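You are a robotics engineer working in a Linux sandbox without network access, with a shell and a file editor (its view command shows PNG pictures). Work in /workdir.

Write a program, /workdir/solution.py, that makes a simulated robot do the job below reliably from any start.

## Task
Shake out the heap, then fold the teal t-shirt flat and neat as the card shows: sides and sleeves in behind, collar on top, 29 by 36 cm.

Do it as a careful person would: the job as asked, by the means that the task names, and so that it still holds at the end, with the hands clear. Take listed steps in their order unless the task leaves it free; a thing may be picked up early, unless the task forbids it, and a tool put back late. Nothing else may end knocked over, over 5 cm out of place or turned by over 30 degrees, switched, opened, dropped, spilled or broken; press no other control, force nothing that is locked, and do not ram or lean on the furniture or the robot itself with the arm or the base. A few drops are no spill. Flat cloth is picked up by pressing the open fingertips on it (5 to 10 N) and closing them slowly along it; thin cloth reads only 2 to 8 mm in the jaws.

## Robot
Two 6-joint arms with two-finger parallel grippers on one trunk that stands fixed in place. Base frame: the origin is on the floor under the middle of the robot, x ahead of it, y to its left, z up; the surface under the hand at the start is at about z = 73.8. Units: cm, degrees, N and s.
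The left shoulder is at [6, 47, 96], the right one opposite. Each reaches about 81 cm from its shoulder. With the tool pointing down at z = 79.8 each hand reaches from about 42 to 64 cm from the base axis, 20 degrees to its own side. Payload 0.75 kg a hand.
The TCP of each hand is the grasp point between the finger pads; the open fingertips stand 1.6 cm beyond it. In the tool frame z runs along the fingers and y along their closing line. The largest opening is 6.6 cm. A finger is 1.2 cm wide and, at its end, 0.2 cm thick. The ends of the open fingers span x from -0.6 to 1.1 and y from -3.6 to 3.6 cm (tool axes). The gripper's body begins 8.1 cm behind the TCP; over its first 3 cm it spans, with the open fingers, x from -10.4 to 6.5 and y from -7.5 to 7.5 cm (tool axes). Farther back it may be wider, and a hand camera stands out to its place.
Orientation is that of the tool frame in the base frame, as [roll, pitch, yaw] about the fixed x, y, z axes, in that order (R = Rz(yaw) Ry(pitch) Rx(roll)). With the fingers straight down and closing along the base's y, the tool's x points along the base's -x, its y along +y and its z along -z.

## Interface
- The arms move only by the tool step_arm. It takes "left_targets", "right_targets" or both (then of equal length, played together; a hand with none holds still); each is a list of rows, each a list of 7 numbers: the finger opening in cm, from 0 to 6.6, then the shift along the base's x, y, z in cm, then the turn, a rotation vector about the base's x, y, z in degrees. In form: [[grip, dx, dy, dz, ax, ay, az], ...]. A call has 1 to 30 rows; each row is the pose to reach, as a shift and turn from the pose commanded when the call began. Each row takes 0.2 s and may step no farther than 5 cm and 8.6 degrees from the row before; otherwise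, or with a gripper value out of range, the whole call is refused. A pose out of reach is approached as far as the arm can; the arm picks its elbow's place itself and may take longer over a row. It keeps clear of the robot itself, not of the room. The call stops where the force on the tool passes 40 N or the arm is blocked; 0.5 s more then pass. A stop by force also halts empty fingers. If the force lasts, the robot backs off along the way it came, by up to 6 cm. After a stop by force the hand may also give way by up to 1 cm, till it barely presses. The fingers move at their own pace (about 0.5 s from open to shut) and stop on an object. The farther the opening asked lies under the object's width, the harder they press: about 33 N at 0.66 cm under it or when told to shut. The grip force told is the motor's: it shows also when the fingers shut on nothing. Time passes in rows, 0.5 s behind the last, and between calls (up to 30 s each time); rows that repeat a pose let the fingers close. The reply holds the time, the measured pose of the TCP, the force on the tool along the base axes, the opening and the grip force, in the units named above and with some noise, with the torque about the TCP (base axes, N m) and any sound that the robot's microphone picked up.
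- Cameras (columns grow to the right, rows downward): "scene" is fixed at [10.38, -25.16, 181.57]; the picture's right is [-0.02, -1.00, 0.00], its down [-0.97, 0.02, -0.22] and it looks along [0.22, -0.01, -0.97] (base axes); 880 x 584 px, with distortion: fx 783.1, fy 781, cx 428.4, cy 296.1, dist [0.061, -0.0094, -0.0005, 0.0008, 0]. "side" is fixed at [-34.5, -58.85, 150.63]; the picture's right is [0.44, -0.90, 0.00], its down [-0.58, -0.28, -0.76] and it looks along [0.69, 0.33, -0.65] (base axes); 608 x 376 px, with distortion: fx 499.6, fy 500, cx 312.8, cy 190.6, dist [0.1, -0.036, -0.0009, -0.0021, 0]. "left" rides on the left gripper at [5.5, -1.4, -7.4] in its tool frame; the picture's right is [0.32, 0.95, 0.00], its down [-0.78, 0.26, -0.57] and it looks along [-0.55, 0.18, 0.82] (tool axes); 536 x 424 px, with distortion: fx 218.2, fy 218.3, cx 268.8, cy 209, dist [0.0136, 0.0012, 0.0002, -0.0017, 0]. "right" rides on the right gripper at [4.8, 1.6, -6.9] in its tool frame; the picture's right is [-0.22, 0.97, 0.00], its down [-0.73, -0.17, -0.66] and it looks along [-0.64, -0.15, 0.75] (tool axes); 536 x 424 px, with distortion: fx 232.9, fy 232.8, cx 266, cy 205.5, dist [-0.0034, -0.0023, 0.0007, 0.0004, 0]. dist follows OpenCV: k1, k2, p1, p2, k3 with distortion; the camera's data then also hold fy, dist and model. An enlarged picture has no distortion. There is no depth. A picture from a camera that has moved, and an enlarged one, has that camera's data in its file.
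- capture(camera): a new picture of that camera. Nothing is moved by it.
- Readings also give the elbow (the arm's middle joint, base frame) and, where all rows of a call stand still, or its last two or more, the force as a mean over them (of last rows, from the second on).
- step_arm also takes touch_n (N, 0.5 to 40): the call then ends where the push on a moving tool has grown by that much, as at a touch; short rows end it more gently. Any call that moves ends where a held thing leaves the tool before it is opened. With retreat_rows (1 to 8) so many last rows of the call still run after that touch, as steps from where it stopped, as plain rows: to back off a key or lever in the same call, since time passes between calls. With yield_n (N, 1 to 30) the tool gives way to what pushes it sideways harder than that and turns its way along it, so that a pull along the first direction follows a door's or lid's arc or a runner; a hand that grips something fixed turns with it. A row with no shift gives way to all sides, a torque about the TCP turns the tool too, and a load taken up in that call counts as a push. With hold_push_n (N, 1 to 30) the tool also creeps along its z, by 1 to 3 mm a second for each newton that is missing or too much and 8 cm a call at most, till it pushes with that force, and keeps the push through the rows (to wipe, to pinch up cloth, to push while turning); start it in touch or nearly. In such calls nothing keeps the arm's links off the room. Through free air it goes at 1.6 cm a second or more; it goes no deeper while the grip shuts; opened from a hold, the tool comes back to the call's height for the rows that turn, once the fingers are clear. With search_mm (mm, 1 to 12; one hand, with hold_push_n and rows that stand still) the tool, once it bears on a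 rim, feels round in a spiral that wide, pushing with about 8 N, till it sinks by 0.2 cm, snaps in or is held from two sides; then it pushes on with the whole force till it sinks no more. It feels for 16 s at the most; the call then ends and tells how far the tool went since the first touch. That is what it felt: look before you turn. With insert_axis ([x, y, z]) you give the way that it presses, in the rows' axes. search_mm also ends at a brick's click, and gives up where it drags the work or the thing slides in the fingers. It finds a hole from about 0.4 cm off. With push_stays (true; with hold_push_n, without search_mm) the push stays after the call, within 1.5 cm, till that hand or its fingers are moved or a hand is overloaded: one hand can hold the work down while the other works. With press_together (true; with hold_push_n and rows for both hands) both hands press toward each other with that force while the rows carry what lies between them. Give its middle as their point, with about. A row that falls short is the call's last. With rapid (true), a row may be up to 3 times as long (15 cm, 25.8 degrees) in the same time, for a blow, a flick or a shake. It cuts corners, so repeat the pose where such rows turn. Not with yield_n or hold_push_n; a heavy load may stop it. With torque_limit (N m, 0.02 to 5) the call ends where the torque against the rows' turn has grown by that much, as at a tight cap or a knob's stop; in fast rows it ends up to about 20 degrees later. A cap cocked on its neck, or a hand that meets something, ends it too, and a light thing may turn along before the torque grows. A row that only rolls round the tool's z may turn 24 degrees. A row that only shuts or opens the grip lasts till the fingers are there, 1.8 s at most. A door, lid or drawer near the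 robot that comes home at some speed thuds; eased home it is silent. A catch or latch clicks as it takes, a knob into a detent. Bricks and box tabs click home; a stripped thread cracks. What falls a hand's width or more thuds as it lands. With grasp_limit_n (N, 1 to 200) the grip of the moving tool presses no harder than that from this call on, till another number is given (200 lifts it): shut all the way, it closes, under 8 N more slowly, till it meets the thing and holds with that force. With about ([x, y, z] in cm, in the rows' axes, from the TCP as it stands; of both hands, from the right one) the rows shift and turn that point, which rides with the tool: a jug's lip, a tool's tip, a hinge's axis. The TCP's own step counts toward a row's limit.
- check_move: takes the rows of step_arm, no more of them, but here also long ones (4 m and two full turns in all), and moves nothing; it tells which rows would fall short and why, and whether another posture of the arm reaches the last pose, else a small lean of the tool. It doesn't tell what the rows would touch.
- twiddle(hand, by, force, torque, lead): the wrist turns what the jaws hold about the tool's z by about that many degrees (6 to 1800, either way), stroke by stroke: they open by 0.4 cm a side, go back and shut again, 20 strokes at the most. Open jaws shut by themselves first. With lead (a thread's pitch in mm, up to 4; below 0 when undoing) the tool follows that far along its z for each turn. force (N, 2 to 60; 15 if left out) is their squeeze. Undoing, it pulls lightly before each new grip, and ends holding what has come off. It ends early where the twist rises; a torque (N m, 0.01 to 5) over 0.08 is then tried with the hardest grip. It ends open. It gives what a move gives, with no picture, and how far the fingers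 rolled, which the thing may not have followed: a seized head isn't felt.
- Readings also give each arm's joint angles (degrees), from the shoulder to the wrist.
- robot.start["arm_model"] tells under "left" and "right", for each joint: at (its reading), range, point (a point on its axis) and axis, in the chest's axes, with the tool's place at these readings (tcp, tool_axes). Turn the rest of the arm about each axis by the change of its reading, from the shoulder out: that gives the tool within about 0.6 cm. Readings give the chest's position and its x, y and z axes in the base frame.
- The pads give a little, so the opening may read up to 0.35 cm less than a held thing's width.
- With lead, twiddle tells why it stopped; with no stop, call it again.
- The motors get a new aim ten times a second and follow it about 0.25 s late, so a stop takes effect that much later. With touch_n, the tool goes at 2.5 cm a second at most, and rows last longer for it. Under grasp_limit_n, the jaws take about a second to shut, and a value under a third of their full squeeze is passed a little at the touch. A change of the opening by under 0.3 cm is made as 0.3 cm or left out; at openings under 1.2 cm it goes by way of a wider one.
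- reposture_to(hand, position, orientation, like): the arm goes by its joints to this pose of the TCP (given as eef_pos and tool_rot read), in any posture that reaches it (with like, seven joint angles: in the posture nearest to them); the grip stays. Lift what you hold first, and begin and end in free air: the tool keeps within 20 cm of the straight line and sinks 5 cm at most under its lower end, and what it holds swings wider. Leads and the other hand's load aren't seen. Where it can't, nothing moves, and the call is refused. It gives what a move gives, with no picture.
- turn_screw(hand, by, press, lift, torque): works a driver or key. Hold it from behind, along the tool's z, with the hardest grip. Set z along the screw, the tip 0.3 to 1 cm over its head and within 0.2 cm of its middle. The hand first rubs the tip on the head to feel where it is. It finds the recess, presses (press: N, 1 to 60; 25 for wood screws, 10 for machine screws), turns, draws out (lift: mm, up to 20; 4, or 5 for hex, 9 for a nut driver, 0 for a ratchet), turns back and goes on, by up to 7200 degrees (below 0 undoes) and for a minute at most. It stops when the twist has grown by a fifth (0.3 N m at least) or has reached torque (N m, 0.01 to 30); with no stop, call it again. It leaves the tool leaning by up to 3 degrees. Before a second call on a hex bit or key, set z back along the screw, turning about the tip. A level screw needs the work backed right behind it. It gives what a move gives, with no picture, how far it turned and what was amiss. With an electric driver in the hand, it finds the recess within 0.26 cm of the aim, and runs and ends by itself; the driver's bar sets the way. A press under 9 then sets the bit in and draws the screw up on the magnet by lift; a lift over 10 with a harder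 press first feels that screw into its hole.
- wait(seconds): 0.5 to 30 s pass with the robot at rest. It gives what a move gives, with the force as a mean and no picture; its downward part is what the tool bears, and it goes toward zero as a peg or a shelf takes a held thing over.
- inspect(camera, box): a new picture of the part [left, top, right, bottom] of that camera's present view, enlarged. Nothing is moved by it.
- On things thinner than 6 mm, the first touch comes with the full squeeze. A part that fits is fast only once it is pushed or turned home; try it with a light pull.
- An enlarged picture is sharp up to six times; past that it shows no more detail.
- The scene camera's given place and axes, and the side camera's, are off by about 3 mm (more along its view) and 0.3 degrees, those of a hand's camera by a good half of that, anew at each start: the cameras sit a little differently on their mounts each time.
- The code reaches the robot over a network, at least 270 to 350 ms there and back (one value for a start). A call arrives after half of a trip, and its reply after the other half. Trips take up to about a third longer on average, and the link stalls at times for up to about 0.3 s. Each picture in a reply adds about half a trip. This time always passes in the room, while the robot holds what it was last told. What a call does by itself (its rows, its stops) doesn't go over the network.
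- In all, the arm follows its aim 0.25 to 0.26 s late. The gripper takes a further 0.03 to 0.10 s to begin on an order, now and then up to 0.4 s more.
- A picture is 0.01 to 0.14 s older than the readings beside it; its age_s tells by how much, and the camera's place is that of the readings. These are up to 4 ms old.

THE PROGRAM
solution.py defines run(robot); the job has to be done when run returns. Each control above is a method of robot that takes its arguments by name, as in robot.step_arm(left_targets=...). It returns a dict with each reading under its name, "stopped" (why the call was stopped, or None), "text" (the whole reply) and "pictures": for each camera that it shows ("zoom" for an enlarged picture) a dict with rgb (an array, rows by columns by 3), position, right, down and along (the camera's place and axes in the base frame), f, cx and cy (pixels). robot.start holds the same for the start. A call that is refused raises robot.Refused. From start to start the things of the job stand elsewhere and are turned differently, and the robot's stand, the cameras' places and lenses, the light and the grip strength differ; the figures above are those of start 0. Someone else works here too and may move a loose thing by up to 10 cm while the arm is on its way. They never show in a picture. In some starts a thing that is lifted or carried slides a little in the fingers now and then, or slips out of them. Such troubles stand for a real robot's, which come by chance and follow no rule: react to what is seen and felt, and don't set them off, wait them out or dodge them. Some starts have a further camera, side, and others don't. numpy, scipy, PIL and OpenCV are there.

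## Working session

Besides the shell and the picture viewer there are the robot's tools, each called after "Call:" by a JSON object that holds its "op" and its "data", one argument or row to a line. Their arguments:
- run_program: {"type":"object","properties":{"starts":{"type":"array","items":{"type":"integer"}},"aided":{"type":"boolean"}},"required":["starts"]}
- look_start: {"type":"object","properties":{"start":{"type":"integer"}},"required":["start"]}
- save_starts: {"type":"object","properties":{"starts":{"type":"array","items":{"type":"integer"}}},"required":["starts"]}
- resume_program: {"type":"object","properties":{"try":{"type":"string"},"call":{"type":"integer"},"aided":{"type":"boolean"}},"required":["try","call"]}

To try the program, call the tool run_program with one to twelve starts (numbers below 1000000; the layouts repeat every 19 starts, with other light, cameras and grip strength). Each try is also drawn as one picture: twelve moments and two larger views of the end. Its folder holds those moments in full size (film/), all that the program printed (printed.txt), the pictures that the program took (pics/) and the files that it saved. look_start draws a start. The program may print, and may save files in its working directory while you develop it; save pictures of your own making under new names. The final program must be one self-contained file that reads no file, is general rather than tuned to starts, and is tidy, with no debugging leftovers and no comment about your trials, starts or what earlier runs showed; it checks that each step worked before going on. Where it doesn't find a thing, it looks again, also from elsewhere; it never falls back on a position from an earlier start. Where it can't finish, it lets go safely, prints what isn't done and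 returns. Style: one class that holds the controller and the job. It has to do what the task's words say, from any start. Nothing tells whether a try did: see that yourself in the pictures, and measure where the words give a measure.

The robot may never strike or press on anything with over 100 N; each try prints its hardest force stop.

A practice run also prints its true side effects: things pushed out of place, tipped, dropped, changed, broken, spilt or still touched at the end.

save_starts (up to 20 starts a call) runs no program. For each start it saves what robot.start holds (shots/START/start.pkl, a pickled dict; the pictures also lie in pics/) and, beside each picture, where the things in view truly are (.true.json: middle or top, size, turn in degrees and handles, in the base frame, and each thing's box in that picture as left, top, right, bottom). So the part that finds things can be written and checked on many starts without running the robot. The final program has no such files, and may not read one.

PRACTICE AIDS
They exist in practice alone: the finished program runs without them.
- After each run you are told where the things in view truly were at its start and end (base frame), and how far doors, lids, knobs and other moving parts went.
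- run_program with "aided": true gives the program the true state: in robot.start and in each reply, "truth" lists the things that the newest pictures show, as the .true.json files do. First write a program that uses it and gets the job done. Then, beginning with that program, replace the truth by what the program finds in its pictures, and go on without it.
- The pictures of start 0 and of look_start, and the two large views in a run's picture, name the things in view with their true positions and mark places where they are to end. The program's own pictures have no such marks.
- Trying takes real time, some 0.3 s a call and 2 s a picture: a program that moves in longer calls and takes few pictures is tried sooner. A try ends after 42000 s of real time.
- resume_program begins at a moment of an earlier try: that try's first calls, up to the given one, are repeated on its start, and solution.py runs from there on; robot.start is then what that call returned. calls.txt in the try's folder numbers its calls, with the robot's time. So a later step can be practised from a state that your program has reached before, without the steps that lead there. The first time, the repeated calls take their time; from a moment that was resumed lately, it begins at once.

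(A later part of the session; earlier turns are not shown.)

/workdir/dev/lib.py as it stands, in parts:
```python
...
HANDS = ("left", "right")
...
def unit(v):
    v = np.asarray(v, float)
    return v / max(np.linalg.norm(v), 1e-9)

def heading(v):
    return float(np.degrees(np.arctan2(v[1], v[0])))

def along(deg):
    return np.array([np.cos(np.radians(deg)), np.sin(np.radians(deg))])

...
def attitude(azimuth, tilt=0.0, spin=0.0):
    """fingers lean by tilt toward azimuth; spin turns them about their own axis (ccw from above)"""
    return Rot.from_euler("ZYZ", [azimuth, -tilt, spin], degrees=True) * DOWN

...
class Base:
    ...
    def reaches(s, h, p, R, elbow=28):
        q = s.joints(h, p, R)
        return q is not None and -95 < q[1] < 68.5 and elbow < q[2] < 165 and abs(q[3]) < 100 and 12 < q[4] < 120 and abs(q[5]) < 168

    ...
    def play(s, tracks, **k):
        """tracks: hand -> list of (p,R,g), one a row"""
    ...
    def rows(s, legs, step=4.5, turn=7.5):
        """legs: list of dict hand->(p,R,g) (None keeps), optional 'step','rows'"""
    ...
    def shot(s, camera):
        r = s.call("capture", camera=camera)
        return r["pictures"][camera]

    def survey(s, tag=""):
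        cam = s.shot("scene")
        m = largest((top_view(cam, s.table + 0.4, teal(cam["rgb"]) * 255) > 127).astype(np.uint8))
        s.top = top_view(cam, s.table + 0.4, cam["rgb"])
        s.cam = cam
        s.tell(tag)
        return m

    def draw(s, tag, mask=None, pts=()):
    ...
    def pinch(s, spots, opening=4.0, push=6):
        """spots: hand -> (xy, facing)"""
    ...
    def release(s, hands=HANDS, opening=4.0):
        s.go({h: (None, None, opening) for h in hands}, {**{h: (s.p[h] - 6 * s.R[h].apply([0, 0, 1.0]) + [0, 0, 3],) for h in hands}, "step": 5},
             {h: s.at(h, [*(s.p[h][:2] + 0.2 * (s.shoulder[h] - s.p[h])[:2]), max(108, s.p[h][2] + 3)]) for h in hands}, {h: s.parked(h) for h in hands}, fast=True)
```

```bash
cd /workdir; cat dev/e2.py; echo ------; cat dev/e3.py; echo -----; cat dev/e4.py; echo -----; cat dev/e5.py; echo ----; cat dev/mock.py; cat sheet.py
```

```text
class E(Base):
    def pinch(s, h, xy, opening=4.0, spin=0):
        p = np.array([*xy, s.table + TIP])
        R = s.easy(h, p - [0, 0, 1.5])
        z = R.apply([0, 0, 1.0])
        p = np.array([*xy, s.table]) - TIP * z
        s.go({h: (p + [0, 0, 10], R, opening)}, {h: (p + [0, 0, 2.5], R), "step": 4}, fast=True)
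        err = s.last[h + "_eef_pos"] - s.p[h]
        s.go({h: (p + [-err[0], -err[1], -1.0], R), "step": 1.2})
        s.go({h: (None, None, 0), "rows": 6})

    def hang(s, h, xy):
        o = OTHER[h]
        top = np.array([*xy, 160.0])
        while s.easy(h, top) is None:
            top[2] -= 2
        az = heading(top - s.shoulder[o])
        watch = np.array([*(s.shoulder[o][:2] + 27 * along(az)), 112])
        s.go({h: s.at(h, [*s.p[h][:2], 100]), o: (None, None, OPEN)}, {h: s.at(h, [*xy, 125]), o: (watch, attitude(az, 55), OPEN)}, {h: s.at(h, top)},
             {h: s.at(h, top - [0, 0, 10])}, {h: s.at(h, top)}, {h: s.at(h, top - [0, 0, 10])}, {h: s.at(h, top)}, {"rows": 3}, fast=True)
        cam = s.shot(o)
        s.tell("hang")
        m = largest(teal(cam["rgb"]))
        v, u = np.nonzero(m)
        d = rays(cam, np.stack([u, v], 1))
        n = np.append(unit((top - cam["position"])[:2]), 0)
        P = cam["position"] + d * ((top - cam["position"]) @ n / (d @ n))[:, None]
        low = P[:, 2].min()
        print("lowest", P[np.argmin(P[:, 2])], "top", top)
        s.shot("side")
        return float(np.clip(top[2] - max(low, s.table - 8), 35, 95))

    def trail(s, h, length, to):
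        a = s.p[h].copy()
        z0 = min(a[2], s.table + length)
        run = np.linalg.norm(np.array(to) - a[:2])
        s.go({h: s.at(h, [*a[:2], z0])}, {h: s.at(h, [*to, max(s.table + length - 30, s.table + 12)]), "step": 6}, fast=True)
        m = s.survey("trail")
        pts = GRID[m > 0]
        d = unit(a[:2] - to)
        tip = pts[np.argmax(pts @ d)]
        near = pts[np.linalg.norm(pts - tip, axis=1) < 5].mean(0)
        g = tip + 2.0 * unit(near - tip)
        s.draw("trail", m, [tip, g])
        u = project(s.cam, np.array([[*tip, s.table]]))[0]
        s.call("inspect", camera="scene", box=[int(max(0, u[0] - 150)), int(max(0, u[1] - 100)), int(min(880, u[0] + 150)), int(min(584, u[1] + 100))])
        return g

def run(robot):
    s = E(robot)
    s.table = min(c[2] for c in s.truth["own_corners"]) - 0.15
    c = s.truth["centre"]
    s.go({"left": s.at("left", [22, 28, 110]), "right": s.at("right", [c[0], c[1], 100])}, {"right": s.at("right", [c[0], c[1], s.table + 8]), "step": 5}, fast=True)
    s.go({"right": (None, None, 0), "rows": 5})
    L = s.hang("right", [38, -5])
    g = s.trail("right", L, [42, -35])
    s.pinch("left", g)
    L = s.hang("left", [35, -2])
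    g = s.trail("left", L, [52, 25])
    s.pinch("right", g)
    s.go({"right": s.at("right", [*s.p["right"][:2], 100])}, {"left": s.at("left", [55, 38, 130]), "right": s.at("right", [55, -38, 130])}, fast=True)
    s.survey("both"); s.shot("side")
------

def run(robot):
    s = Base(robot)
    T = s.table
    def both(x, z, yl=27, yr=-43, dx=3, least=25, **k):
        return dict(left=s.at("left", [x, yl, z], least), right=s.at("right", [x + dx, yr, z], least), **k)
    s.go(both(36, 126, 31, -41, -6), {"rows": 4}, fast=True)
    s.survey("hang"); s.shot("side"); s.shot("left"); s.shot("right")
    s.go(both(38, 116, 31, -41, -6), both(58, 101, 30, -42, 0), both(67, 84, 29, -42), both(69, 78, 29, -42))
    s.go({"left": (None, None, 4), "right": (None, None, 4), "rows": 2}, both(66, 90, 32, -45), both(50, 112, 38, -50), {h: s.parked(h) for h in HANDS})
    m = s.survey("laid"); s.draw("laid", m); s.shot("side")
    s.zoom([55, -8], 20)
-----

def run(robot):
    s = Base(robot)
    T = s.table
    s.survey()
    HR, HL = [np.array(c[:2]) for c in s.truth["own_corners"][:2]]
    n = unit(HL - HR); d = np.array([n[1], -n[0]])
    F = {"left": heading(-n), "right": heading(n)}
    s.pinch({"left": (HL - 2 * n + 1.5 * d, F["left"]), "right": (HR + 2 * n + 2 * d, F["right"])})
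    th = 22; d = along(th); n = along(th + 90); c = np.array([36, -14.])
    F = {"left": th - 90, "right": th + 90}
    def both(a, z, w=42, least=0, **k):
        return dict(left=s.air("left", [*(c + a * d + n * w / 2), T + z], F["left"], least), right=s.air("right", [*(c + a * d - n * w / 2), T + z], F["right"], least), **k)
    s.go(both(8, 12, 41, step=4), both(15, 40, least=20), both(10, 71, least=70), {"rows": 2}, fast=True)
    s.survey("hang"); s.shot("side")
    s.go(both(-12, 72, least=60, step=6), both(24, 66, least=80, step=13), both(27, 56, least=70, step=14), both(22, 30, least=40, step=14), both(10, 12, least=10, step=11), both(0, 4, step=6), fast=True)
    s.tell("flung")
    s.go({"left": (None, None, 4), "right": (None, None, 4)}, both(-3, 5, 46), both(-3, 14, 46), both(0, 36, 60), {h: s.parked(h) for h in HANDS}, fast=True)
    m = s.survey("laid"); s.draw("laid", m); s.shot("side")
    HR, HL = [np.array(c[:2]) for c in s.truth["own_corners"][:2]]
    n = unit(HL - HR); d = np.array([n[1], -n[0]]); c = (HL + HR) / 2
    print("hem", np.linalg.norm(HL - HR), heading(d))
    F = {h: heading(d) for h in HANDS}
    A = {"left": HL - 1.7 * n + 12 * d, "right": HR + 1.7 * n + 3 * d}
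    B = {"left": c + 7 * n + 12 * d, "right": c - 7 * n + 4 * d}
    s.pinch({h: (A[h], F[h]) for h in HANDS}, 3.0)
    for h in HANDS:
        legs = []
        for k, z in ((0.05, 3), (0.25, 6.5), (0.5, 7.5), (0.75, 6.5), (0.95, 3.5), (1.0, 1.5)):
            legs.append({h: s.level(h, A[h] + k * (B[h] - A[h]), F[h], z), "step": 3})
        s.go(*legs)
        s.shot(h)
        s.go({h: (None, None, 3)}, {h: s.level(h, A[h] + 1.05 * (B[h] - A[h]), F[h], 10), "step": 4}, {h: s.level(h, A[h], F[h], 30)}, {h: s.parked(h)}, fast=True)
    m = s.survey("flaps"); s.draw("flaps", m); s.shot("side")
-----

def lay_leg(s, held, o, th, beta, tension=3.0, back=0.0, lift=0.0, least=0, **k):
    """held: hand -> (a,b); o: hem-to-collar middle; th heading toward left"""
    A, B = along(th), along(th - 90)
    leg = dict(k)
    for h, (a, b) in held.items():
        L = max(b - beta, 0)
        xy = o + a * A + (beta + tension * np.arcsinh(L / tension) - back) * B
        leg[h] = s.air(h, [*xy, s.table + TIP + np.hypot(L, tension) - tension + lift], th - 180 if h == "left" else th, least)
    return leg

def run(robot):
    s = Base(robot)
    T = s.table
    s.survey()
    HR, HL, SL, SR = [np.array(c[:2]) for c in s.truth["own_corners"]]
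    s.pinch({"left": (SL + [1.5, 0], -60), "right": (HL + [1.5, -2], 10)})
    s.go({"left": s.air("left", [62, 24, 100], -70), "right": s.air("right", [35, -8, 95], 45)}, {"left": s.air("left", [52, 18, 130], -80, 30), "right": s.air("right", [38, -25, 120], 75, 30)}, fast=True)
    held = {"left": (18, 36), "right": (-30.5, 24)}
    o, th = np.array([63, -11.]), 99
    s.go(lay_leg(s, held, o, th, -37, back=1, lift=4, least=75), lay_leg(s, held, o, th, -37, back=1, lift=-4, least=75), lay_leg(s, held, o, th, -37, back=1, lift=5, least=75), {"rows": 3}, fast=True)
    s.survey("hang"); s.shot("side")
    s.go(lay_leg(s, held, o, th, -37, back=10, lift=5, least=70), lay_leg(s, held, o, th, -36, back=4, least=70), lay_leg(s, held, o, th, -20, least=50), lay_leg(s, held, o, th, -5, 2.5, least=45), lay_leg(s, held, o, th, 4, 1.2, least=45), lay_leg(s, held, o, th, 9, 0.2, least=40))
    s.survey("down"); s.shot("side")
    s.release()
    m = s.survey("laid"); s.draw("laid", m); s.shot("side")
----
"""dry run: python3 dev/mock.py RUN  (state = end of that run; pictures repeat)"""
import sys, json, glob, re, pickle, os, runpy, numpy as np, cv2
sys.path.insert(0,'/workdir/dev')
import lib
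from scipy.spatial.transform import Rotation as Rot
def load(f):
    cam=json.load(open(f[:-4]+'.json')); cam={k:(np.array(v,float) if isinstance(v,list) else v) for k,v in cam.items()}
    cam['rgb']=cv2.imread(f)[...,::-1].copy(); return cam
class Mock:
    class Refused(Exception): pass
    def __init__(s,run,upto=None):
        s.run='/workdir/runs/'+run
        s.st=pickle.load(open('/workdir/shots/%d/start.pkl'%(int(run.split('start')[1])%19),'rb'))
        txt=open(s.run+'/printed.txt').read()
        if upto: txt=txt.split('#%d '%(int(upto)+1))[0]
        for h in('left','right'):
            m=re.findall(r'\| %s (\[.*?\]).*? w ([\d.]+)'%h[0],txt)
            if m: s.st[h+'_eef_pos']=eval(m[-1][0]); s.st[h+'_gripper_width']=float(m[-1][1])
        m=re.findall(r'TRUTH \S* (\[\[.*?\]\]) neck (\[.*?\])',txt)
        if m: s.st['truth']=[dict(name='shirt',own_corners=eval(m[-1][0]),neck=eval(m[-1][1]),lies_open=0,top_z=0,centre=[36,-8,78],corners=eval(m[-1][0]))]
        s.start=s.st; s.b=lib.Base(s)
        for h in('left','right'):
            R=s.b.easy(h,np.array(s.st[h+'_eef_pos']))
            if R is not None: s.st[h+'_tool_rot']=list(R.as_euler('xyz',degrees=True))
    def step_arm(s,rapid=False,**k):
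        s.st=dict(s.st); f=3 if rapid else 1
        for h in('left','right'):
            rows=k.get(h+'_targets')
            if not rows: continue
            assert len(rows)<=30
            p0=np.array(s.st[h+'_eef_pos']); R0=Rot.from_euler('xyz',s.st[h+'_tool_rot'],degrees=True); pp,Rp=p0,R0
            for i,r in enumerate(rows):
                assert 0<=r[0]<=6.6
                p=p0+r[1:4]; R=Rot.from_rotvec(r[4:],degrees=True)*R0
                assert np.linalg.norm(p-pp)<=5*f and np.degrees((R*Rp.inv()).magnitude())<=8.6*f,(h,i,r)
                q=s.b.joints(h,p,R)
                if q is None or q[1]>70 or q[1]<-104 or not 6<q[4]<126 or abs(q[5])>175: print('   MOCK short',h,i,p.round(1),None if q is None else q.round())
                pp,Rp=p,R
            s.st[h+'_eef_pos']=[round(float(v),2) for v in p]; s.st[h+'_tool_rot']=list(R.as_euler('xyz',degrees=True)); s.st[h+'_gripper_width']=max(r[0],.3); n=len(rows)
        s.st['clock']+=.2*n+.85
        return s.st
    def wait(s,seconds): return s.st
    def capture(s,camera):
        return dict(text='',stopped=None,pictures={camera:load(sorted(glob.glob(s.run+'/pics/*_%s.png'%camera))[-1])})
    def inspect(s,camera,box):
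        return dict(text='',stopped=None,pictures={'zoom':s.capture(camera)['pictures'][camera]})
if __name__=='__main__':
    os.makedirs('/tmp/mock',exist_ok=True); os.chdir('/tmp/mock')
    runpy.run_path('/workdir/solution.py')['run'](Mock(*sys.argv[1:]))
import sys, glob, cv2, numpy as np, os
# usage: sheet.py out cols width files...
out, cols, w = sys.argv[1], int(sys.argv[2]), int(sys.argv[3])
ims=[]
h=int(w*0.72)
for f in sys.argv[4:]:
    im=cv2.imread(f); k=min(w/im.shape[1],h/im.shape[0])
    im=cv2.resize(im,None,fx=k,fy=k,interpolation=cv2.INTER_AREA if k<1 else cv2.INTER_CUBIC)
    c=np.zeros((h,w,3),np.uint8); c[:im.shape[0],:im.shape[1]]=im[:h,:w]
    parts=f.split('/'); name=(parts[1].split('start')[-1]+' ' if len(parts)>2 else '')+os.path.basename(f)[:-4].replace('dbg_','')
    cv2.putText(c,name,(3,14),0,0.5,(0,0,0),3);cv2.putText(c,name,(3,14),0,0.5,(0,255,255),1); ims.append(c)
while len(ims)%cols: ims.append(ims[0]*0)
cv2.imwrite(out,np.vstack([np.hstack(ims[i:i+cols]) for i in range(0,len(ims),cols)]))
```

View /workdir/start0/pics/000_scene.png

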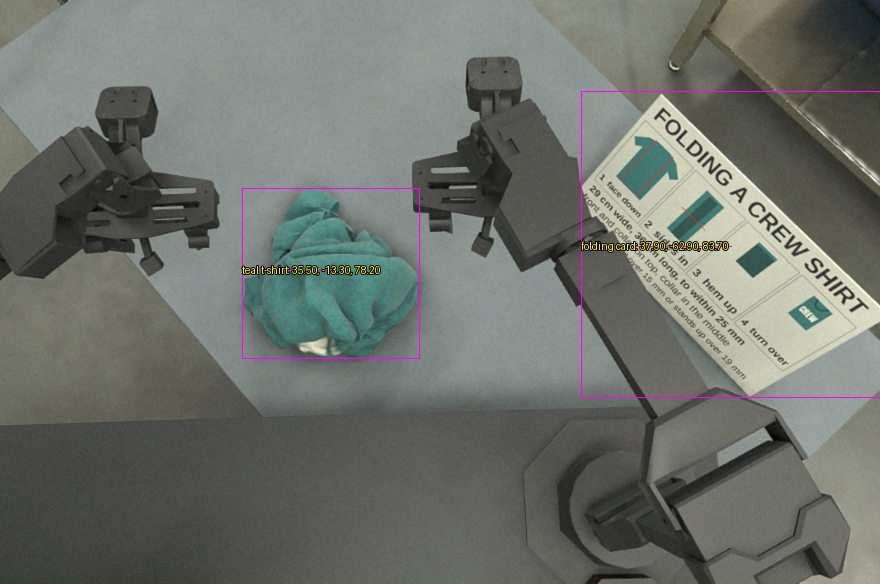

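```bash
cd /workdir; ls runs runs/*; ls view; cat shots/0/*.true.json 2>/dev/null | head -50; ls shots/0 shots/0/pics; cat shots/0/pics/*scene*.true.json
```

```text
runs:
002_start0
003_start0
003_start1
003_start3
003_start5
004_start0
005_start0
006_start0

runs/002_start0:
calls.txt
film
film.png
pics
printed.txt
solution.py

runs/003_start0:
calls.txt
dbg_007_trail.png
dbg_016_trail.png
film
film.png
pics
printed.txt
solution.py

runs/003_start1:
calls.txt
dbg_007_trail.png
dbg_016_trail.png
film
film.png
pics
printed.txt
solution.py

runs/003_start3:
film
film.png
pics
printed.txt
solution.py

runs/003_start5:
calls.txt
dbg_007_trail.png
dbg_016_trail.png
film
film.png
pics
printed.txt
solution.py

runs/004_start0:
calls.txt
dbg_008_laid.png
film
film.png
pics
printed.txt
solution.py

runs/005_start0:
calls.txt
dbg_009_laid.png
dbg_019_flaps.png
film
film.png
pics
printed.txt
solution.py

runs/006_start0:
calls.txt
dbg_012_laid.png
film
film.png
pics
printed.txt
solution.py
a.png
card.png
m.png
shots/0:
pics
start.pkl

shots/0/pics:
000_left.json
000_left.png
000_left.true.json
000_right.json
000_right.png
000_right.true.json
000_scene.json
000_scene.png
000_scene.true.json
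000_side.json
000_side.png
000_side.true.json
{"time_s": 0.0, "things": [{"name": "teal t-shirt", "centre": [35.5, -13.3, 78.2], "corners": [[35.8, -24.8, 74.1], [50.8, -9.0, 74.6], [33.9, -0.4, 74.9], [25.6, -13.3, 80.0]], "top_z": 88.3, "own_corners": [[42.1, -20.0, 74.2], [33.3, -13.7, 74.0], [50.2, -11.4, 75.0], [35.3, -22.4, 74.0]], "lies_open": 0.12, "neck": [30.8, -2.9, 74.3], "box": [242, 188, 419, 358]}, {"name": "folding card", "centre": [37.9, -62.9, 83.7], "size": [36.0, 14.3, 19.6], "yaw": -141.0, "tilt": 0, "foot_top_z": [73.8, 93.5], "box": [581, 91, 889, 397]}]}
```

View /workdir/view/card.png

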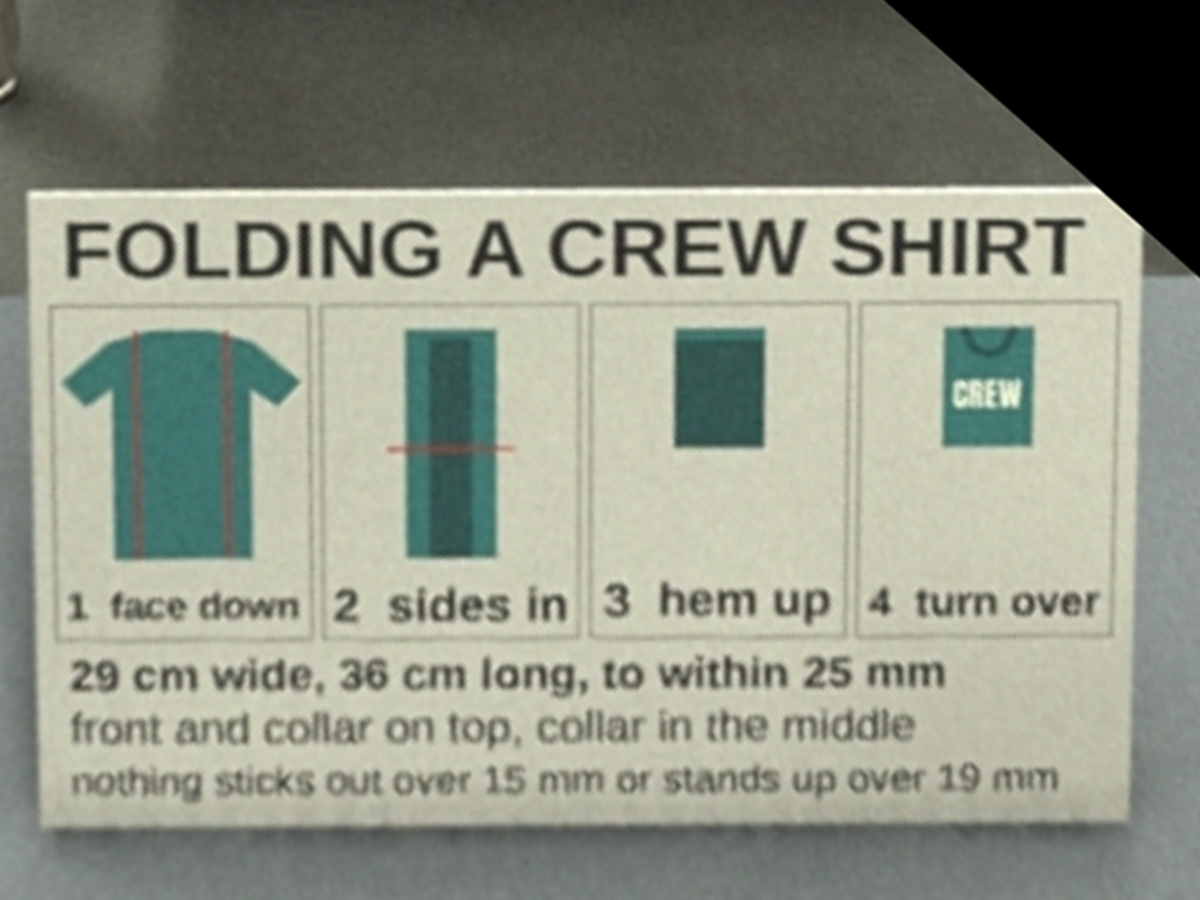

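View /workdir/runs/005_start0/film.png

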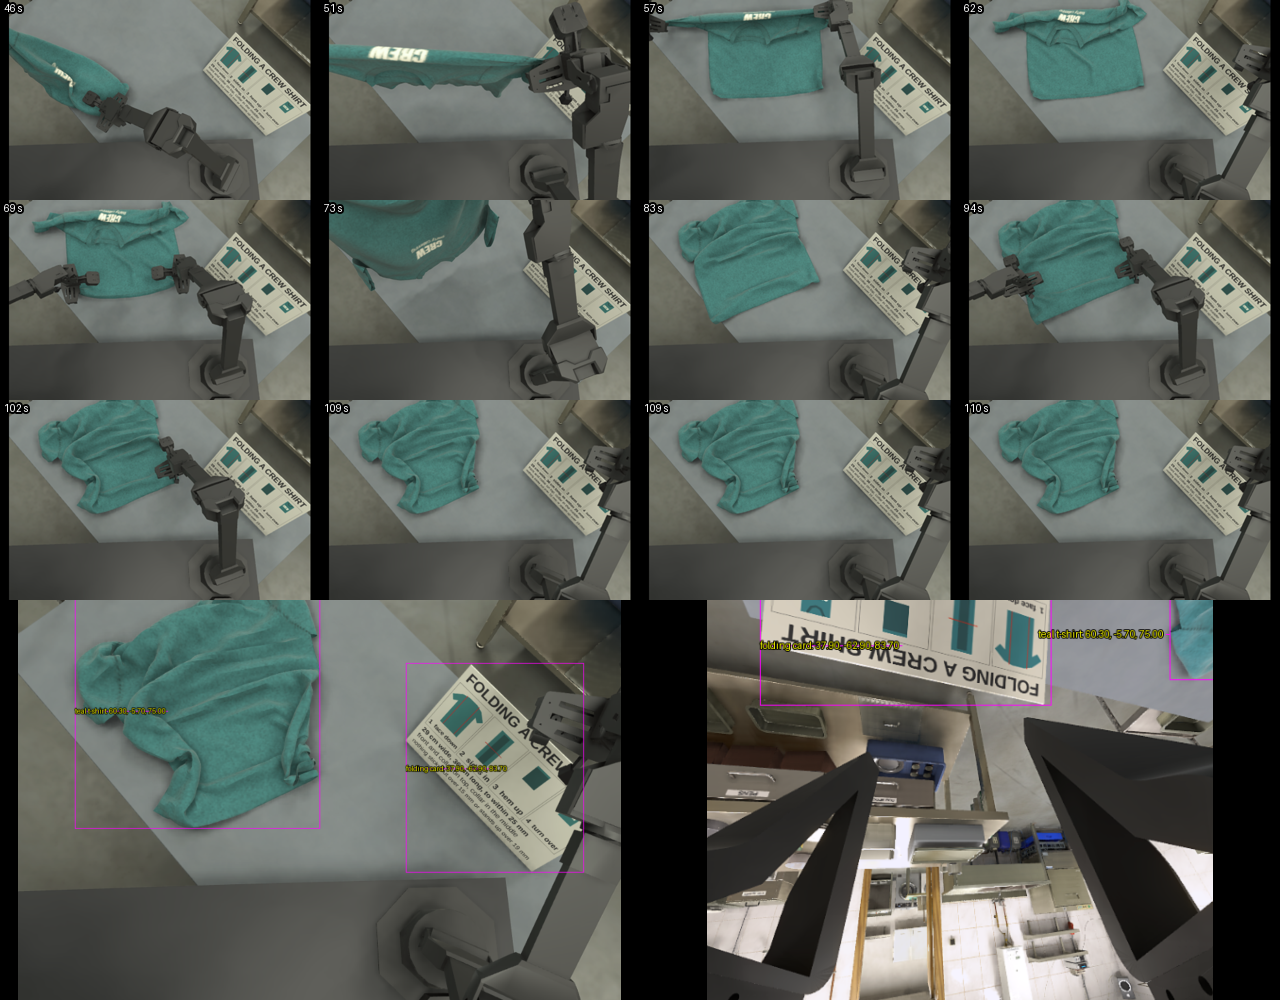

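View /workdir/runs/004_start0/film.png

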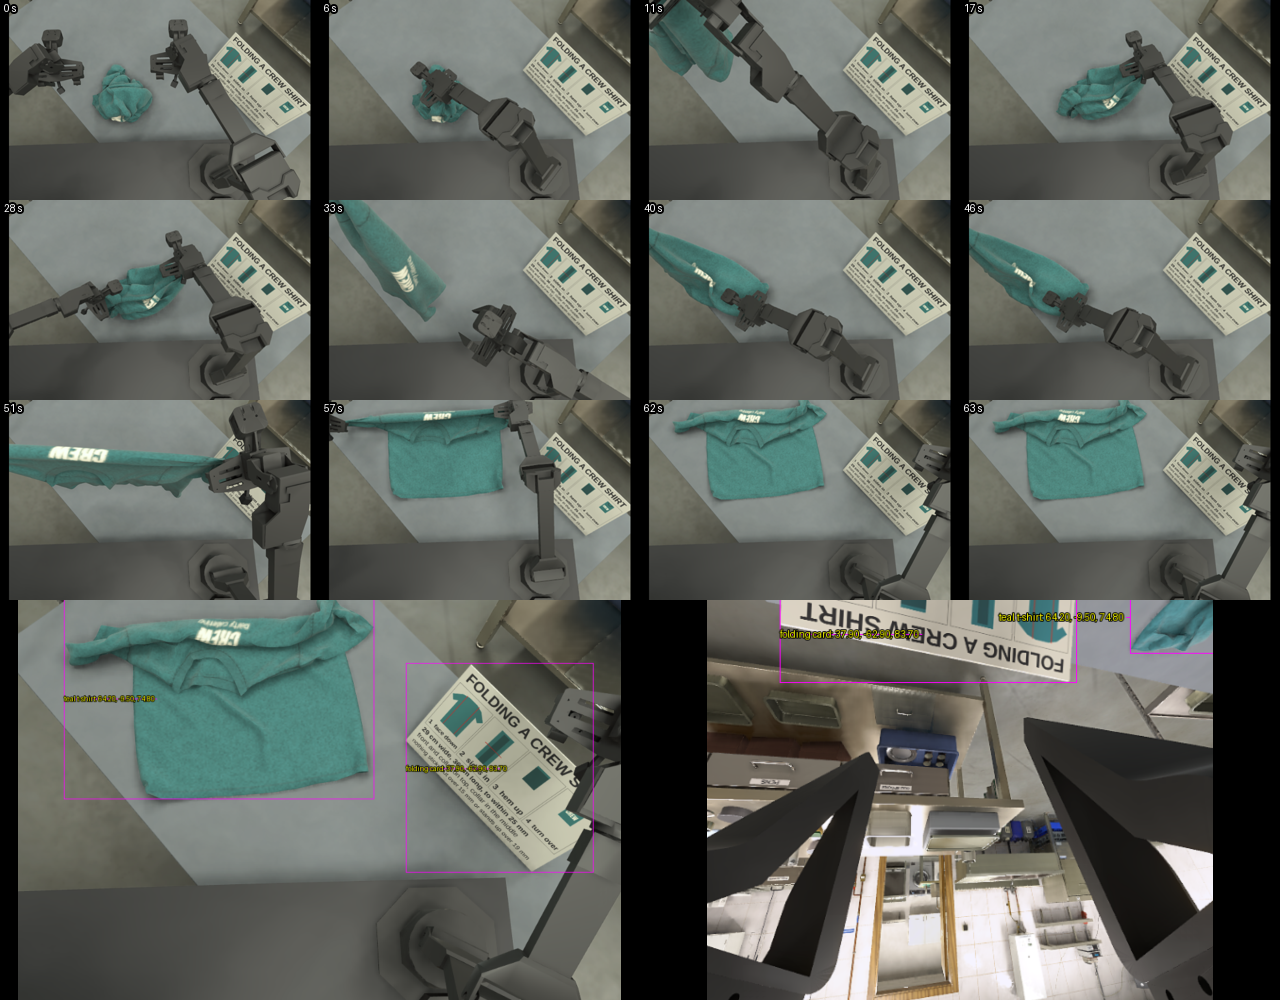

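```bash
cd /workdir; ls runs/006_start0/pics runs/005_start0/pics runs/004_start0/pics | grep png; grep TRUTH runs/00[456]_start0/printed.txt; cat runs/004_start0/calls.txt | tail -10; cat runs/005_start0/calls.txt | tail -22; python3 sheet.py view/a.png 3 600 runs/006_start0/pics/*_s*.png
```

```text
031_scene.png
032_side.png
033_left.png
034_right.png
038_scene.png
039_side.png
040_zoom.png
041_scene.png
046_scene.png
047_side.png
051_scene.png
052_side.png
057_left.png
061_right.png
064_scene.png
065_side.png
042_scene.png
049_scene.png
050_side.png
053_scene.png
054_side.png
057_scene.png
058_side.png
runs/004_start0/printed.txt:   TRUTH hang [[34.4, -35.2, 86.9], [39.1, 6.3, 83.5], [35.4, 30.3, 124.5], [28.2, -40.1, 117.5]] neck [32.0, -6.2, 111.4] open 0.15 top 128.7
runs/004_start0/printed.txt:   TRUTH laid [[40.8, -38.0, 74.0], [37.6, 7.4, 74.4], [66.9, 24.0, 73.9], [71.9, -38.7, 74.8]] neck [60.6, -5.1, 75.0] open 0.57 top 78.8
runs/005_start0/printed.txt:   TRUTH  [[40.8, -38.0, 74.0], [37.6, 7.4, 74.4], [66.9, 24.0, 73.9], [71.9, -38.7, 74.8]] neck [60.6, -5.1, 75.0] open 0.57 top 78.8
runs/005_start0/printed.txt:   TRUTH hang [[56.2, -31.5, 143.6], [39.7, 7.1, 143.0], [37.4, 11.2, 89.4], [52.3, -30.7, 91.0]] neck [48.3, -10.4, 79.8] open 0.12 top 144.9
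runs/005_start0/printed.txt:   TRUTH flung [[44.3, -35.8, 75.7], [27.5, 6.7, 75.6], [63.4, 17.6, 74.0], [81.6, -21.5, 73.9]] neck [74.1, -1.6, 74.0] open 0.65 top 79.4
runs/005_start0/printed.txt:   TRUTH laid [[43.3, -36.4, 74.1], [27.2, 5.8, 73.8], [63.4, 17.6, 74.0], [81.6, -21.5, 73.9]] neck [74.1, -1.6, 74.0] open 0.65 top 79.4
runs/005_start0/printed.txt:   TRUTH flaps [[39.7, -23.1, 77.0], [33.1, 4.9, 74.0], [63.4, 17.6, 74.0], [81.6, -21.5, 73.9]] neck [74.1, -1.6, 74.0] open 0.56 top 79.5
runs/006_start0/printed.txt:   TRUTH  [[40.8, -38.0, 74.0], [37.6, 7.4, 74.4], [66.9, 24.0, 73.9], [71.9, -38.7, 74.8]] neck [60.6, -5.1, 75.0] open 0.57 top 78.8
runs/006_start0/printed.txt:   TRUTH hang [[41.1, -45.1, 95.2], [43.5, -44.3, 138.2], [37.4, 0.0, 151.1], [40.6, -12.7, 86.8]] neck [46.6, -9.5, 123.2] open 0.1 top 153.2
runs/006_start0/printed.txt:   TRUTH down [[51.5, -41.8, 74.5], [79.3, -38.7, 88.6], [72.5, 7.8, 101.9], [47.2, -10.6, 74.0]] neck [77.3, -3.9, 74.0] open 0.38 top 103.8
runs/006_start0/printed.txt:   TRUTH laid [[51.6, -41.8, 74.5], [76.3, -36.0, 74.6], [69.1, 9.9, 74.0], [47.2, -10.6, 74.0]] neck [77.4, -3.9, 74.0] open 0.43 top 80.0
22 50.3 s step_arm
23 50.6 s capture
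24 51.3 s capture
25 51.8 s capture
26 52.3 s capture
27 56.8 s step_arm
28 61.5 s step_arm
29 61.8 s capture
30 62.5 s capture
31 63.0 s inspect
27 56.8 s step_arm
28 61.5 s step_arm
29 61.8 s capture
30 65.0 s step_arm
31 69.0 s step_arm
32 72.5 s step_arm
33 72.9 s capture
34 73.5 s capture
35 78.4 s step_arm
36 82.3 s step_arm
37 82.6 s capture
38 83.2 s capture
39 85.9 s step_arm
40 94.0 s step_arm
41 97.8 s step_arm
42 98.1 s capture
43 102.1 s step_arm
44 105.2 s step_arm
45 105.6 s capture
46 108.9 s step_arm
47 109.3 s capture
48 110.0 s capture
```

View /workdir/view/a.png

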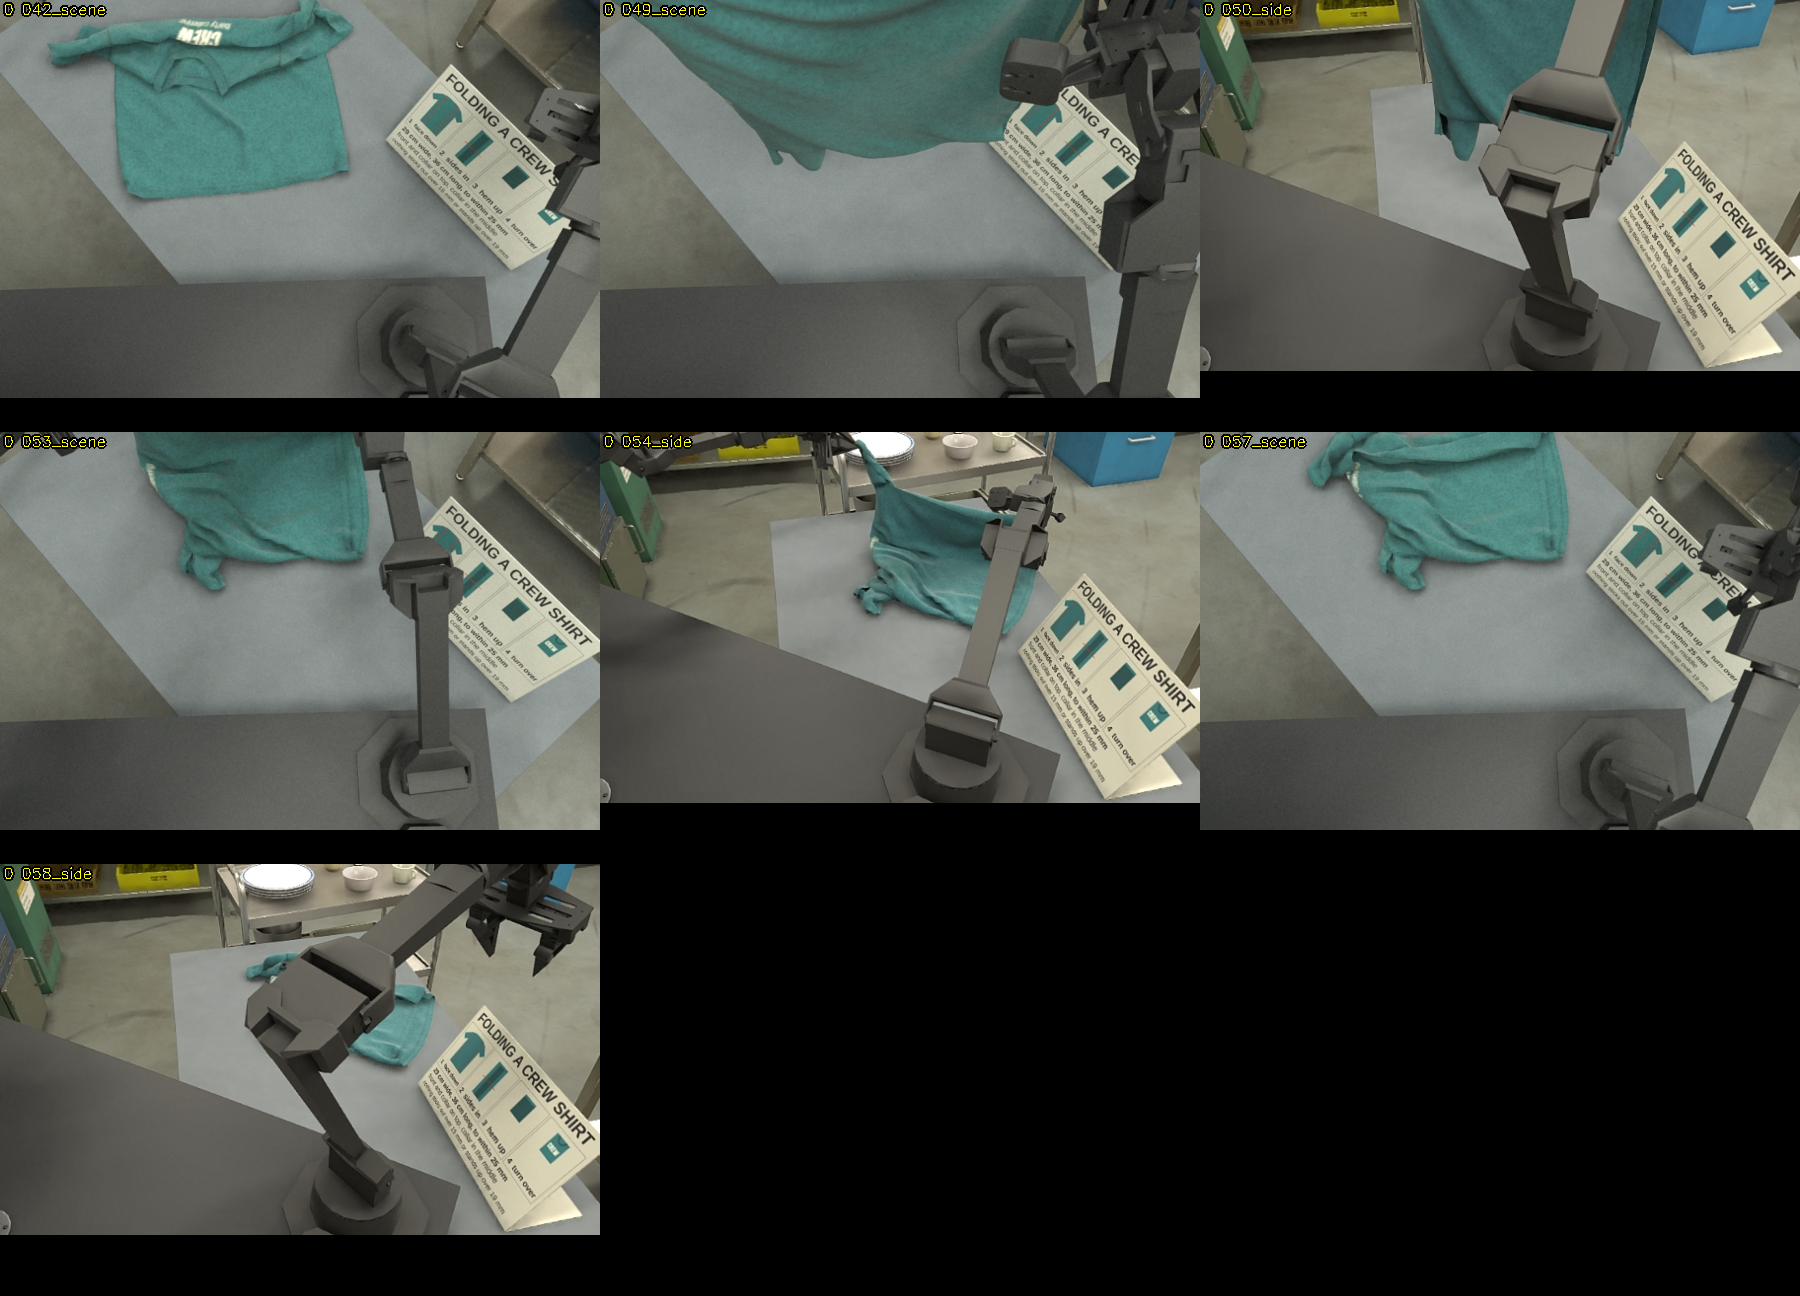

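```bash
cd /workdir; cat >> dev/lib.py <<'EOF'


    def least_tilt(s, h, p):
        az = heading(np.asarray(p) - s.shoulder[h])
        best = None
        for tilt in range(0, int(np.clip(42 + 4 * (p[2] - s.table - 3), 42, 134)), 2):
            R = attitude(az, tilt)
            if s.reaches(h, p, R, 44):
                return tilt
            d = np.linalg.norm(p - 20 * R.apply([0, 0, 1.0]) - s.shoulder[h])
            if best is None or d < best[0]:
                best = (d, tilt)
        return best[1]

    def carry(s, *legs, **k):
        """legs: dict hand -> (xyz, facing), step, rows"""
        hands = [h for h in HANDS if any(h in l for l in legs)]
        cur, path = {}, {h: [] for h in hands}
        for h in hands:
            az = heading(s.p[h] - s.shoulder[h])
            z = s.R[h].apply([0, 0, 1.0])
            tilt = np.degrees(np.arctan2(z[:2] @ along(az), -z[2]))
            y = (attitude(az, tilt).inv() * s.R[h]).apply([0, 1.0, 0])
            cur[h] = np.array([*s.p[h], az + np.degrees(np.arctan2(y[0], y[1]))])
            path[h].append(np.append(cur[h], tilt))
        for leg in legs:
            goal = {h: np.array([*leg[h][0], cur[h][3] if leg[h][1] is None else leg[h][1]]) if h in leg else cur[h] for h in hands}
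            n = int(np.ceil(max([leg.get("rows", 1)] + [max(np.linalg.norm((goal[h] - cur[h])[:3]) / leg.get("step", 6), abs((goal[h] - cur[h])[3]) / 10) for h in hands])))
            for h in hands:
                for i in range(1, n + 1):
                    q = cur[h] + (goal[h] - cur[h]) * i / n
                    path[h].append(np.append(q, max(s.least_tilt(h, q[:3]), leg.get("tilt", 0))))
                cur[h] = goal[h]
        poses = {}
        for h in hands:
            q = np.array(path[h])
            i = np.arange(len(q))
            tilt = (q[None, :, 4] - 6.0 * abs(i[:, None] - i[None])).max(1)
            tilt = np.minimum(tilt, np.maximum(q[:, 4], 42 + 4 * np.maximum(q[:, 2] - s.table - 3, 0)))
            Rs = [attitude(heading(r[:3] - s.shoulder[h]), t, r[3] - heading(r[:3] - s.shoulder[h])) for r, t in zip(q, tilt)]
            off = (s.R[h] * Rs[0].inv()).as_rotvec()
            poses[h] = [(r[:3], Rot.from_rotvec(off * max(0, 1 - j / min(5, len(q) - 1))) * R) for j, (r, R) in enumerate(zip(q, Rs))][1:]
        return s.play(s.rows([{h: poses[h][j] for h in hands} for j in range(len(poses[hands[0]]))], 14.5, 18), rapid=True, **k)

    def pair(s, c, th, w, z, **k):
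        """both hands w apart about c, across the direction th"""
        n = along(th + 90)
        return dict(left=([*(c + n * w / 2), s.table + z], th - 90), right=([*(c - n * w / 2), s.table + z], th + 90), **k)
EOF
cat > dev/e6.py <<'EOF'

def run(robot):
    s = Base(robot)
    s.survey()
    HR, HL = [np.array(c[:2]) for c in s.truth["own_corners"][:2]]
    n = unit(HL - HR); d = np.array([n[1], -n[0]])
    s.pinch({"left": (HL - 2 * n + 1.5 * d, heading(-n)), "right": (HR + 2 * n + 2 * d, heading(n))})
    th = 8; d = along(th); c = np.array([27, -13.])
    P = lambda a, z, w=41.5, **k: s.pair(c + a * d, th, w, z, **k)
    s.carry(P(16, 12, 41, step=4), P(24, 40), P(18, 70), P(2, 73), {"rows": 3})
    s.survey("hang"); s.shot("side")
    s.carry(P(-3, 72), P(-1, 66, step=4), P(44, 24, step=5), P(47, 17, step=4))
    s.survey("down"); s.shot("side")
    s.carry(P(33, 14, step=4), P(25, 3, step=3))
    s.release()
    m = s.survey("laid"); s.draw("laid", m); s.shot("side")
EOF
cat dev/lib.py dev/e6.py > solution.py; python3 dev/mock.py 004_start0 | cut -c1-220
```

```text
#1 capture real 0/0 
   TRUTH  [[40.8, -38.0, 74.0], [37.6, 7.4, 74.4], [66.9, 24.0, 73.9], [71.9, -38.7, 74.8]] neck [60.6, -5.1, 75.0] open 0 top 0
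#2 step_arm real 0/0 t=2.9 | l [39.24, 5.51, 77.9] err [ 0. -0.  0.] F [0.5, -0.7, -0.6] w 4.00 gf 0.0 | r [42.65, -35.86, 77.9] err [-0.  0.  0.] F [-0.7, 0.5, -0.2] w 4.00 gf 0.1
#3 step_arm real 0/0 t=5.9 | l [39.24, 5.51, 76.2] err [ 0. -0.  0.] F [0.5, -0.7, -0.6] w 0.30 gf 0.0 | r [42.65, -35.86, 76.2] err [-0.  0.  0.] F [-0.7, 0.5, -0.2] w 0.30 gf 0.1
#4 step_arm real 0/0 t=10.8 | l [26.09, 7.83, 147.4] err [-0.   0.   0.6] F [0.5, -0.7, -0.6] w 0.30 gf 0.0 | r [31.87, -33.27, 147.4] err [ 0.  -0.   0.6] F [-0.7, 0.5, -0.2] w 0.30 gf 0.1
#5 capture real 0/0 
   TRUTH hang [[40.8, -38.0, 74.0], [37.6, 7.4, 74.4], [66.9, 24.0, 73.9], [71.9, -38.7, 74.8]] neck [60.6, -5.1, 75.0] open 0 top 0
#6 capture real 0/0 
#7 step_arm real 0/0 t=15.2 | l [70.65, 14.09, 91.4] err [-0.   0.   0.6] F [0.5, -0.7, -0.6] w 0.30 gf 0.0 | r [76.43, -27.01, 91.4] err [-0.  -0.   0.6] F [-0.7, 0.5, -0.2] w 0.30 gf 0.1
#8 capture real 0/0 
   TRUTH down [[40.8, -38.0, 74.0], [37.6, 7.4, 74.4], [66.9, 24.0, 73.9], [71.9, -38.7, 74.8]] neck [60.6, -5.1, 75.0] open 0 top 0
#9 capture real 0/0 
#10 step_arm real 0/0 t=17.8 | l [48.86, 11.03, 77.4] err [-0.   0.   0.6] F [0.5, -0.7, -0.6] w 0.30 gf 0.0 | r [54.64, -30.07, 77.4] err [-0.  -0.   0.6] F [-0.7, 0.5, -0.2] w 0.30 gf 0.1
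#11 step_arm real 0/0 t=21.1 | l [31.99, 48.0, 116.6] err [-0.   0.   0.6] F [0.5, -0.7, -0.6] w 6.60 gf 0.0 | r [32.0, -58.0, 116.6] err [0.  0.  0.6] F [-0.7, 0.5, -0.2] w 6.60 gf 0.1
#12 capture real 0/0 
   TRUTH laid [[40.8, -38.0, 74.0], [37.6, 7.4, 74.4], [66.9, 24.0, 73.9], [71.9, -38.7, 74.8]] neck [60.6, -5.1, 75.0] open 0 top 0
#13 capture real 0/0 
```

Call:
{"op": "resume_program", "data": {
  "try": "004_start0",
  "call": 28,
  "aided": true
}}

```text
start 0: the program ran to its end; ended at 98 s after 13 calls; force stops 0; side effects: none; picture: runs/007_start0/film.png
truly, at the start (base frame, cm): teal t-shirt middle [35.5, -13.3, 78.2], its own corners (two of the hem, then the upper outer ends) [[42.1, -20.0, 74.2], [33.3, -13.7, 74.0], [50.2, -11.4, 75.0], [35.3, -22.4, 74.0]], the middle of its top edge [30.8, -2.9, 74.3], 12% lying open; folding card middle [37.9, -62.9, 83.7], turned -141.0 degrees
truly, at the end (base frame, cm): teal t-shirt middle [46.7, -10.1, 74.2], its own corners (two of the hem, then the upper outer ends) [[54.2, -32.1, 75.5], [47.5, 9.9, 74.4], [32.7, 11.5, 61.0], [45.3, -33.4, 74.0]], the middle of its top edge [28.2, -14.1, 74.0], 55% lying open; folding card middle [37.9, -62.9, 83.7], turned -141.0 degrees
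#1 capture real 1/1
   TRUTH  [[40.8, -38.0, 74.0], [37.6, 7.4, 74.4], [66.9, 24.0, 73.9], [71.9, -38.7, 74.8]] neck [60.6, -5.1, 75.0] open 0.57 top 78.8
#2 step_arm real 3/4 t=65.0 | l [38.93, 5.93, 78.05] err [-0.3  0.4  0.2] F [0.2, -0.8, 1.1] w 4.00 gf 0.1 | r [42.42, -35.64, 78.23] err [-0.2  0.2  0.3] F [0.0, 0.4, 1.5] w 3.95 gf 0.0 stops so far: 1, the hardest at 40 N
#3 step_arm real 89/93 t=73.7 | l [39.33, 5.58, 75.73] err [ 0.1  0.1 -0.5] F [-1.3, 2.5, 7.7] w 0.80 gf 2.9 | r [42.61, -35.9, 75.71] err [-0.  -0.  -0.5] F [-2.0, 0.3, 7.2] w 0.35 gf 20.5 stops so far: 1, the hardest at 40 N
#4 step_arm real 48/141 t=78.8 | l [27.28, 6.62, 145.9] err [ 1.2 -1.2 -0.9] F [-0.5, -0.8, -0.1] w 0.23 gf 21.7 | r [32.47, -32.84, 147.31] err [0.6 0.4 0.5] F [1.0, 0.9, 1.2] w 0.28 gf 32.9 stops so far: 1, the hardest at 40 N
#5 capture real 4/145
   TRUTH hang [[34.1, -34.1, 146.5], [28.3, 4.5, 143.4], [27.2, 8.2, 90.3], [43.7, -29.8, 94.8]] neck [35.5, -16.3, 82.3] open 0.13 top 147.8
#6 capture real 5/149
#7 step_arm real 37/187 t=84.6 | l [70.16, 13.94, 90.5] err [-0.5 -0.1 -0.3] F [-4.1, 2.2, -0.2] w 0.23 gf 22.0 | r [76.19, -26.9, 90.19] err [-0.2  0.1 -0.6] F [-0.4, 0.3, -0.1] w 0.25 gf 32.9 stops so far: 1, the hardest at 40 N
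#8 capture real 4/191
   TRUTH down [[77.7, -29.2, 89.3], [70.9, 13.3, 87.1], [33.1, 12.1, 61.7], [45.3, -33.4, 74.0]] neck [28.3, -14.1, 74.0] open 0.66 top 90.3
#9 capture real 6/197
#10 step_arm real 28/225 t=88.5 | l [48.93, 11.1, 76.91] err [0.1 0.1 0.1] F [-0.9, 0.7, 1.4] w 0.23 gf 21.4 | r [54.72, -30.19, 76.97] err [ 0.1 -0.1  0.2] F [-0.6, 0.0, 1.2] w 0.25 gf 32.9 stops so far: 1, the hardest at 40 N
#11 step_arm real 57/282 t=96.7 | l [32.24, 47.9, 115.82] err [ 0.2 -0.1 -0.2] F [1.5, 0.5, 1.7] w 6.60 gf 0.1 | r [32.61, -58.3, 115.94] err [ 0.6 -0.3 -0.1] F [1.5, 0.7, 2.3] w 6.55 gf 0.1 stops so far: 1, the hardest at 40 N
#12 capture real 1/283
   TRUTH laid [[54.2, -32.1, 75.5], [47.5, 9.9, 74.4], [32.7, 11.5, 61.0], [45.3, -33.4, 74.0]] neck [28.2, -14.1, 74.0] open 0.55 top 78.2
#13 capture real 1/284
```

```bash
cd /workdir; python3 sheet.py view/a.png 3 600 $(ls runs/007_start0/pics/*_s*.png | tail -6); tail -13 runs/007_start0/calls.txt | tr '\n' ';'
```

```text
29 61.8 s capture;30 65.0 s step_arm;31 73.7 s step_arm;32 78.8 s step_arm;33 79.1 s capture;34 79.7 s capture;35 84.6 s step_arm;36 85.0 s capture;37 85.6 s capture;38 88.5 s step_arm;39 96.7 s step_arm;40 97.0 s capture;41 97.6 s capture;
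```

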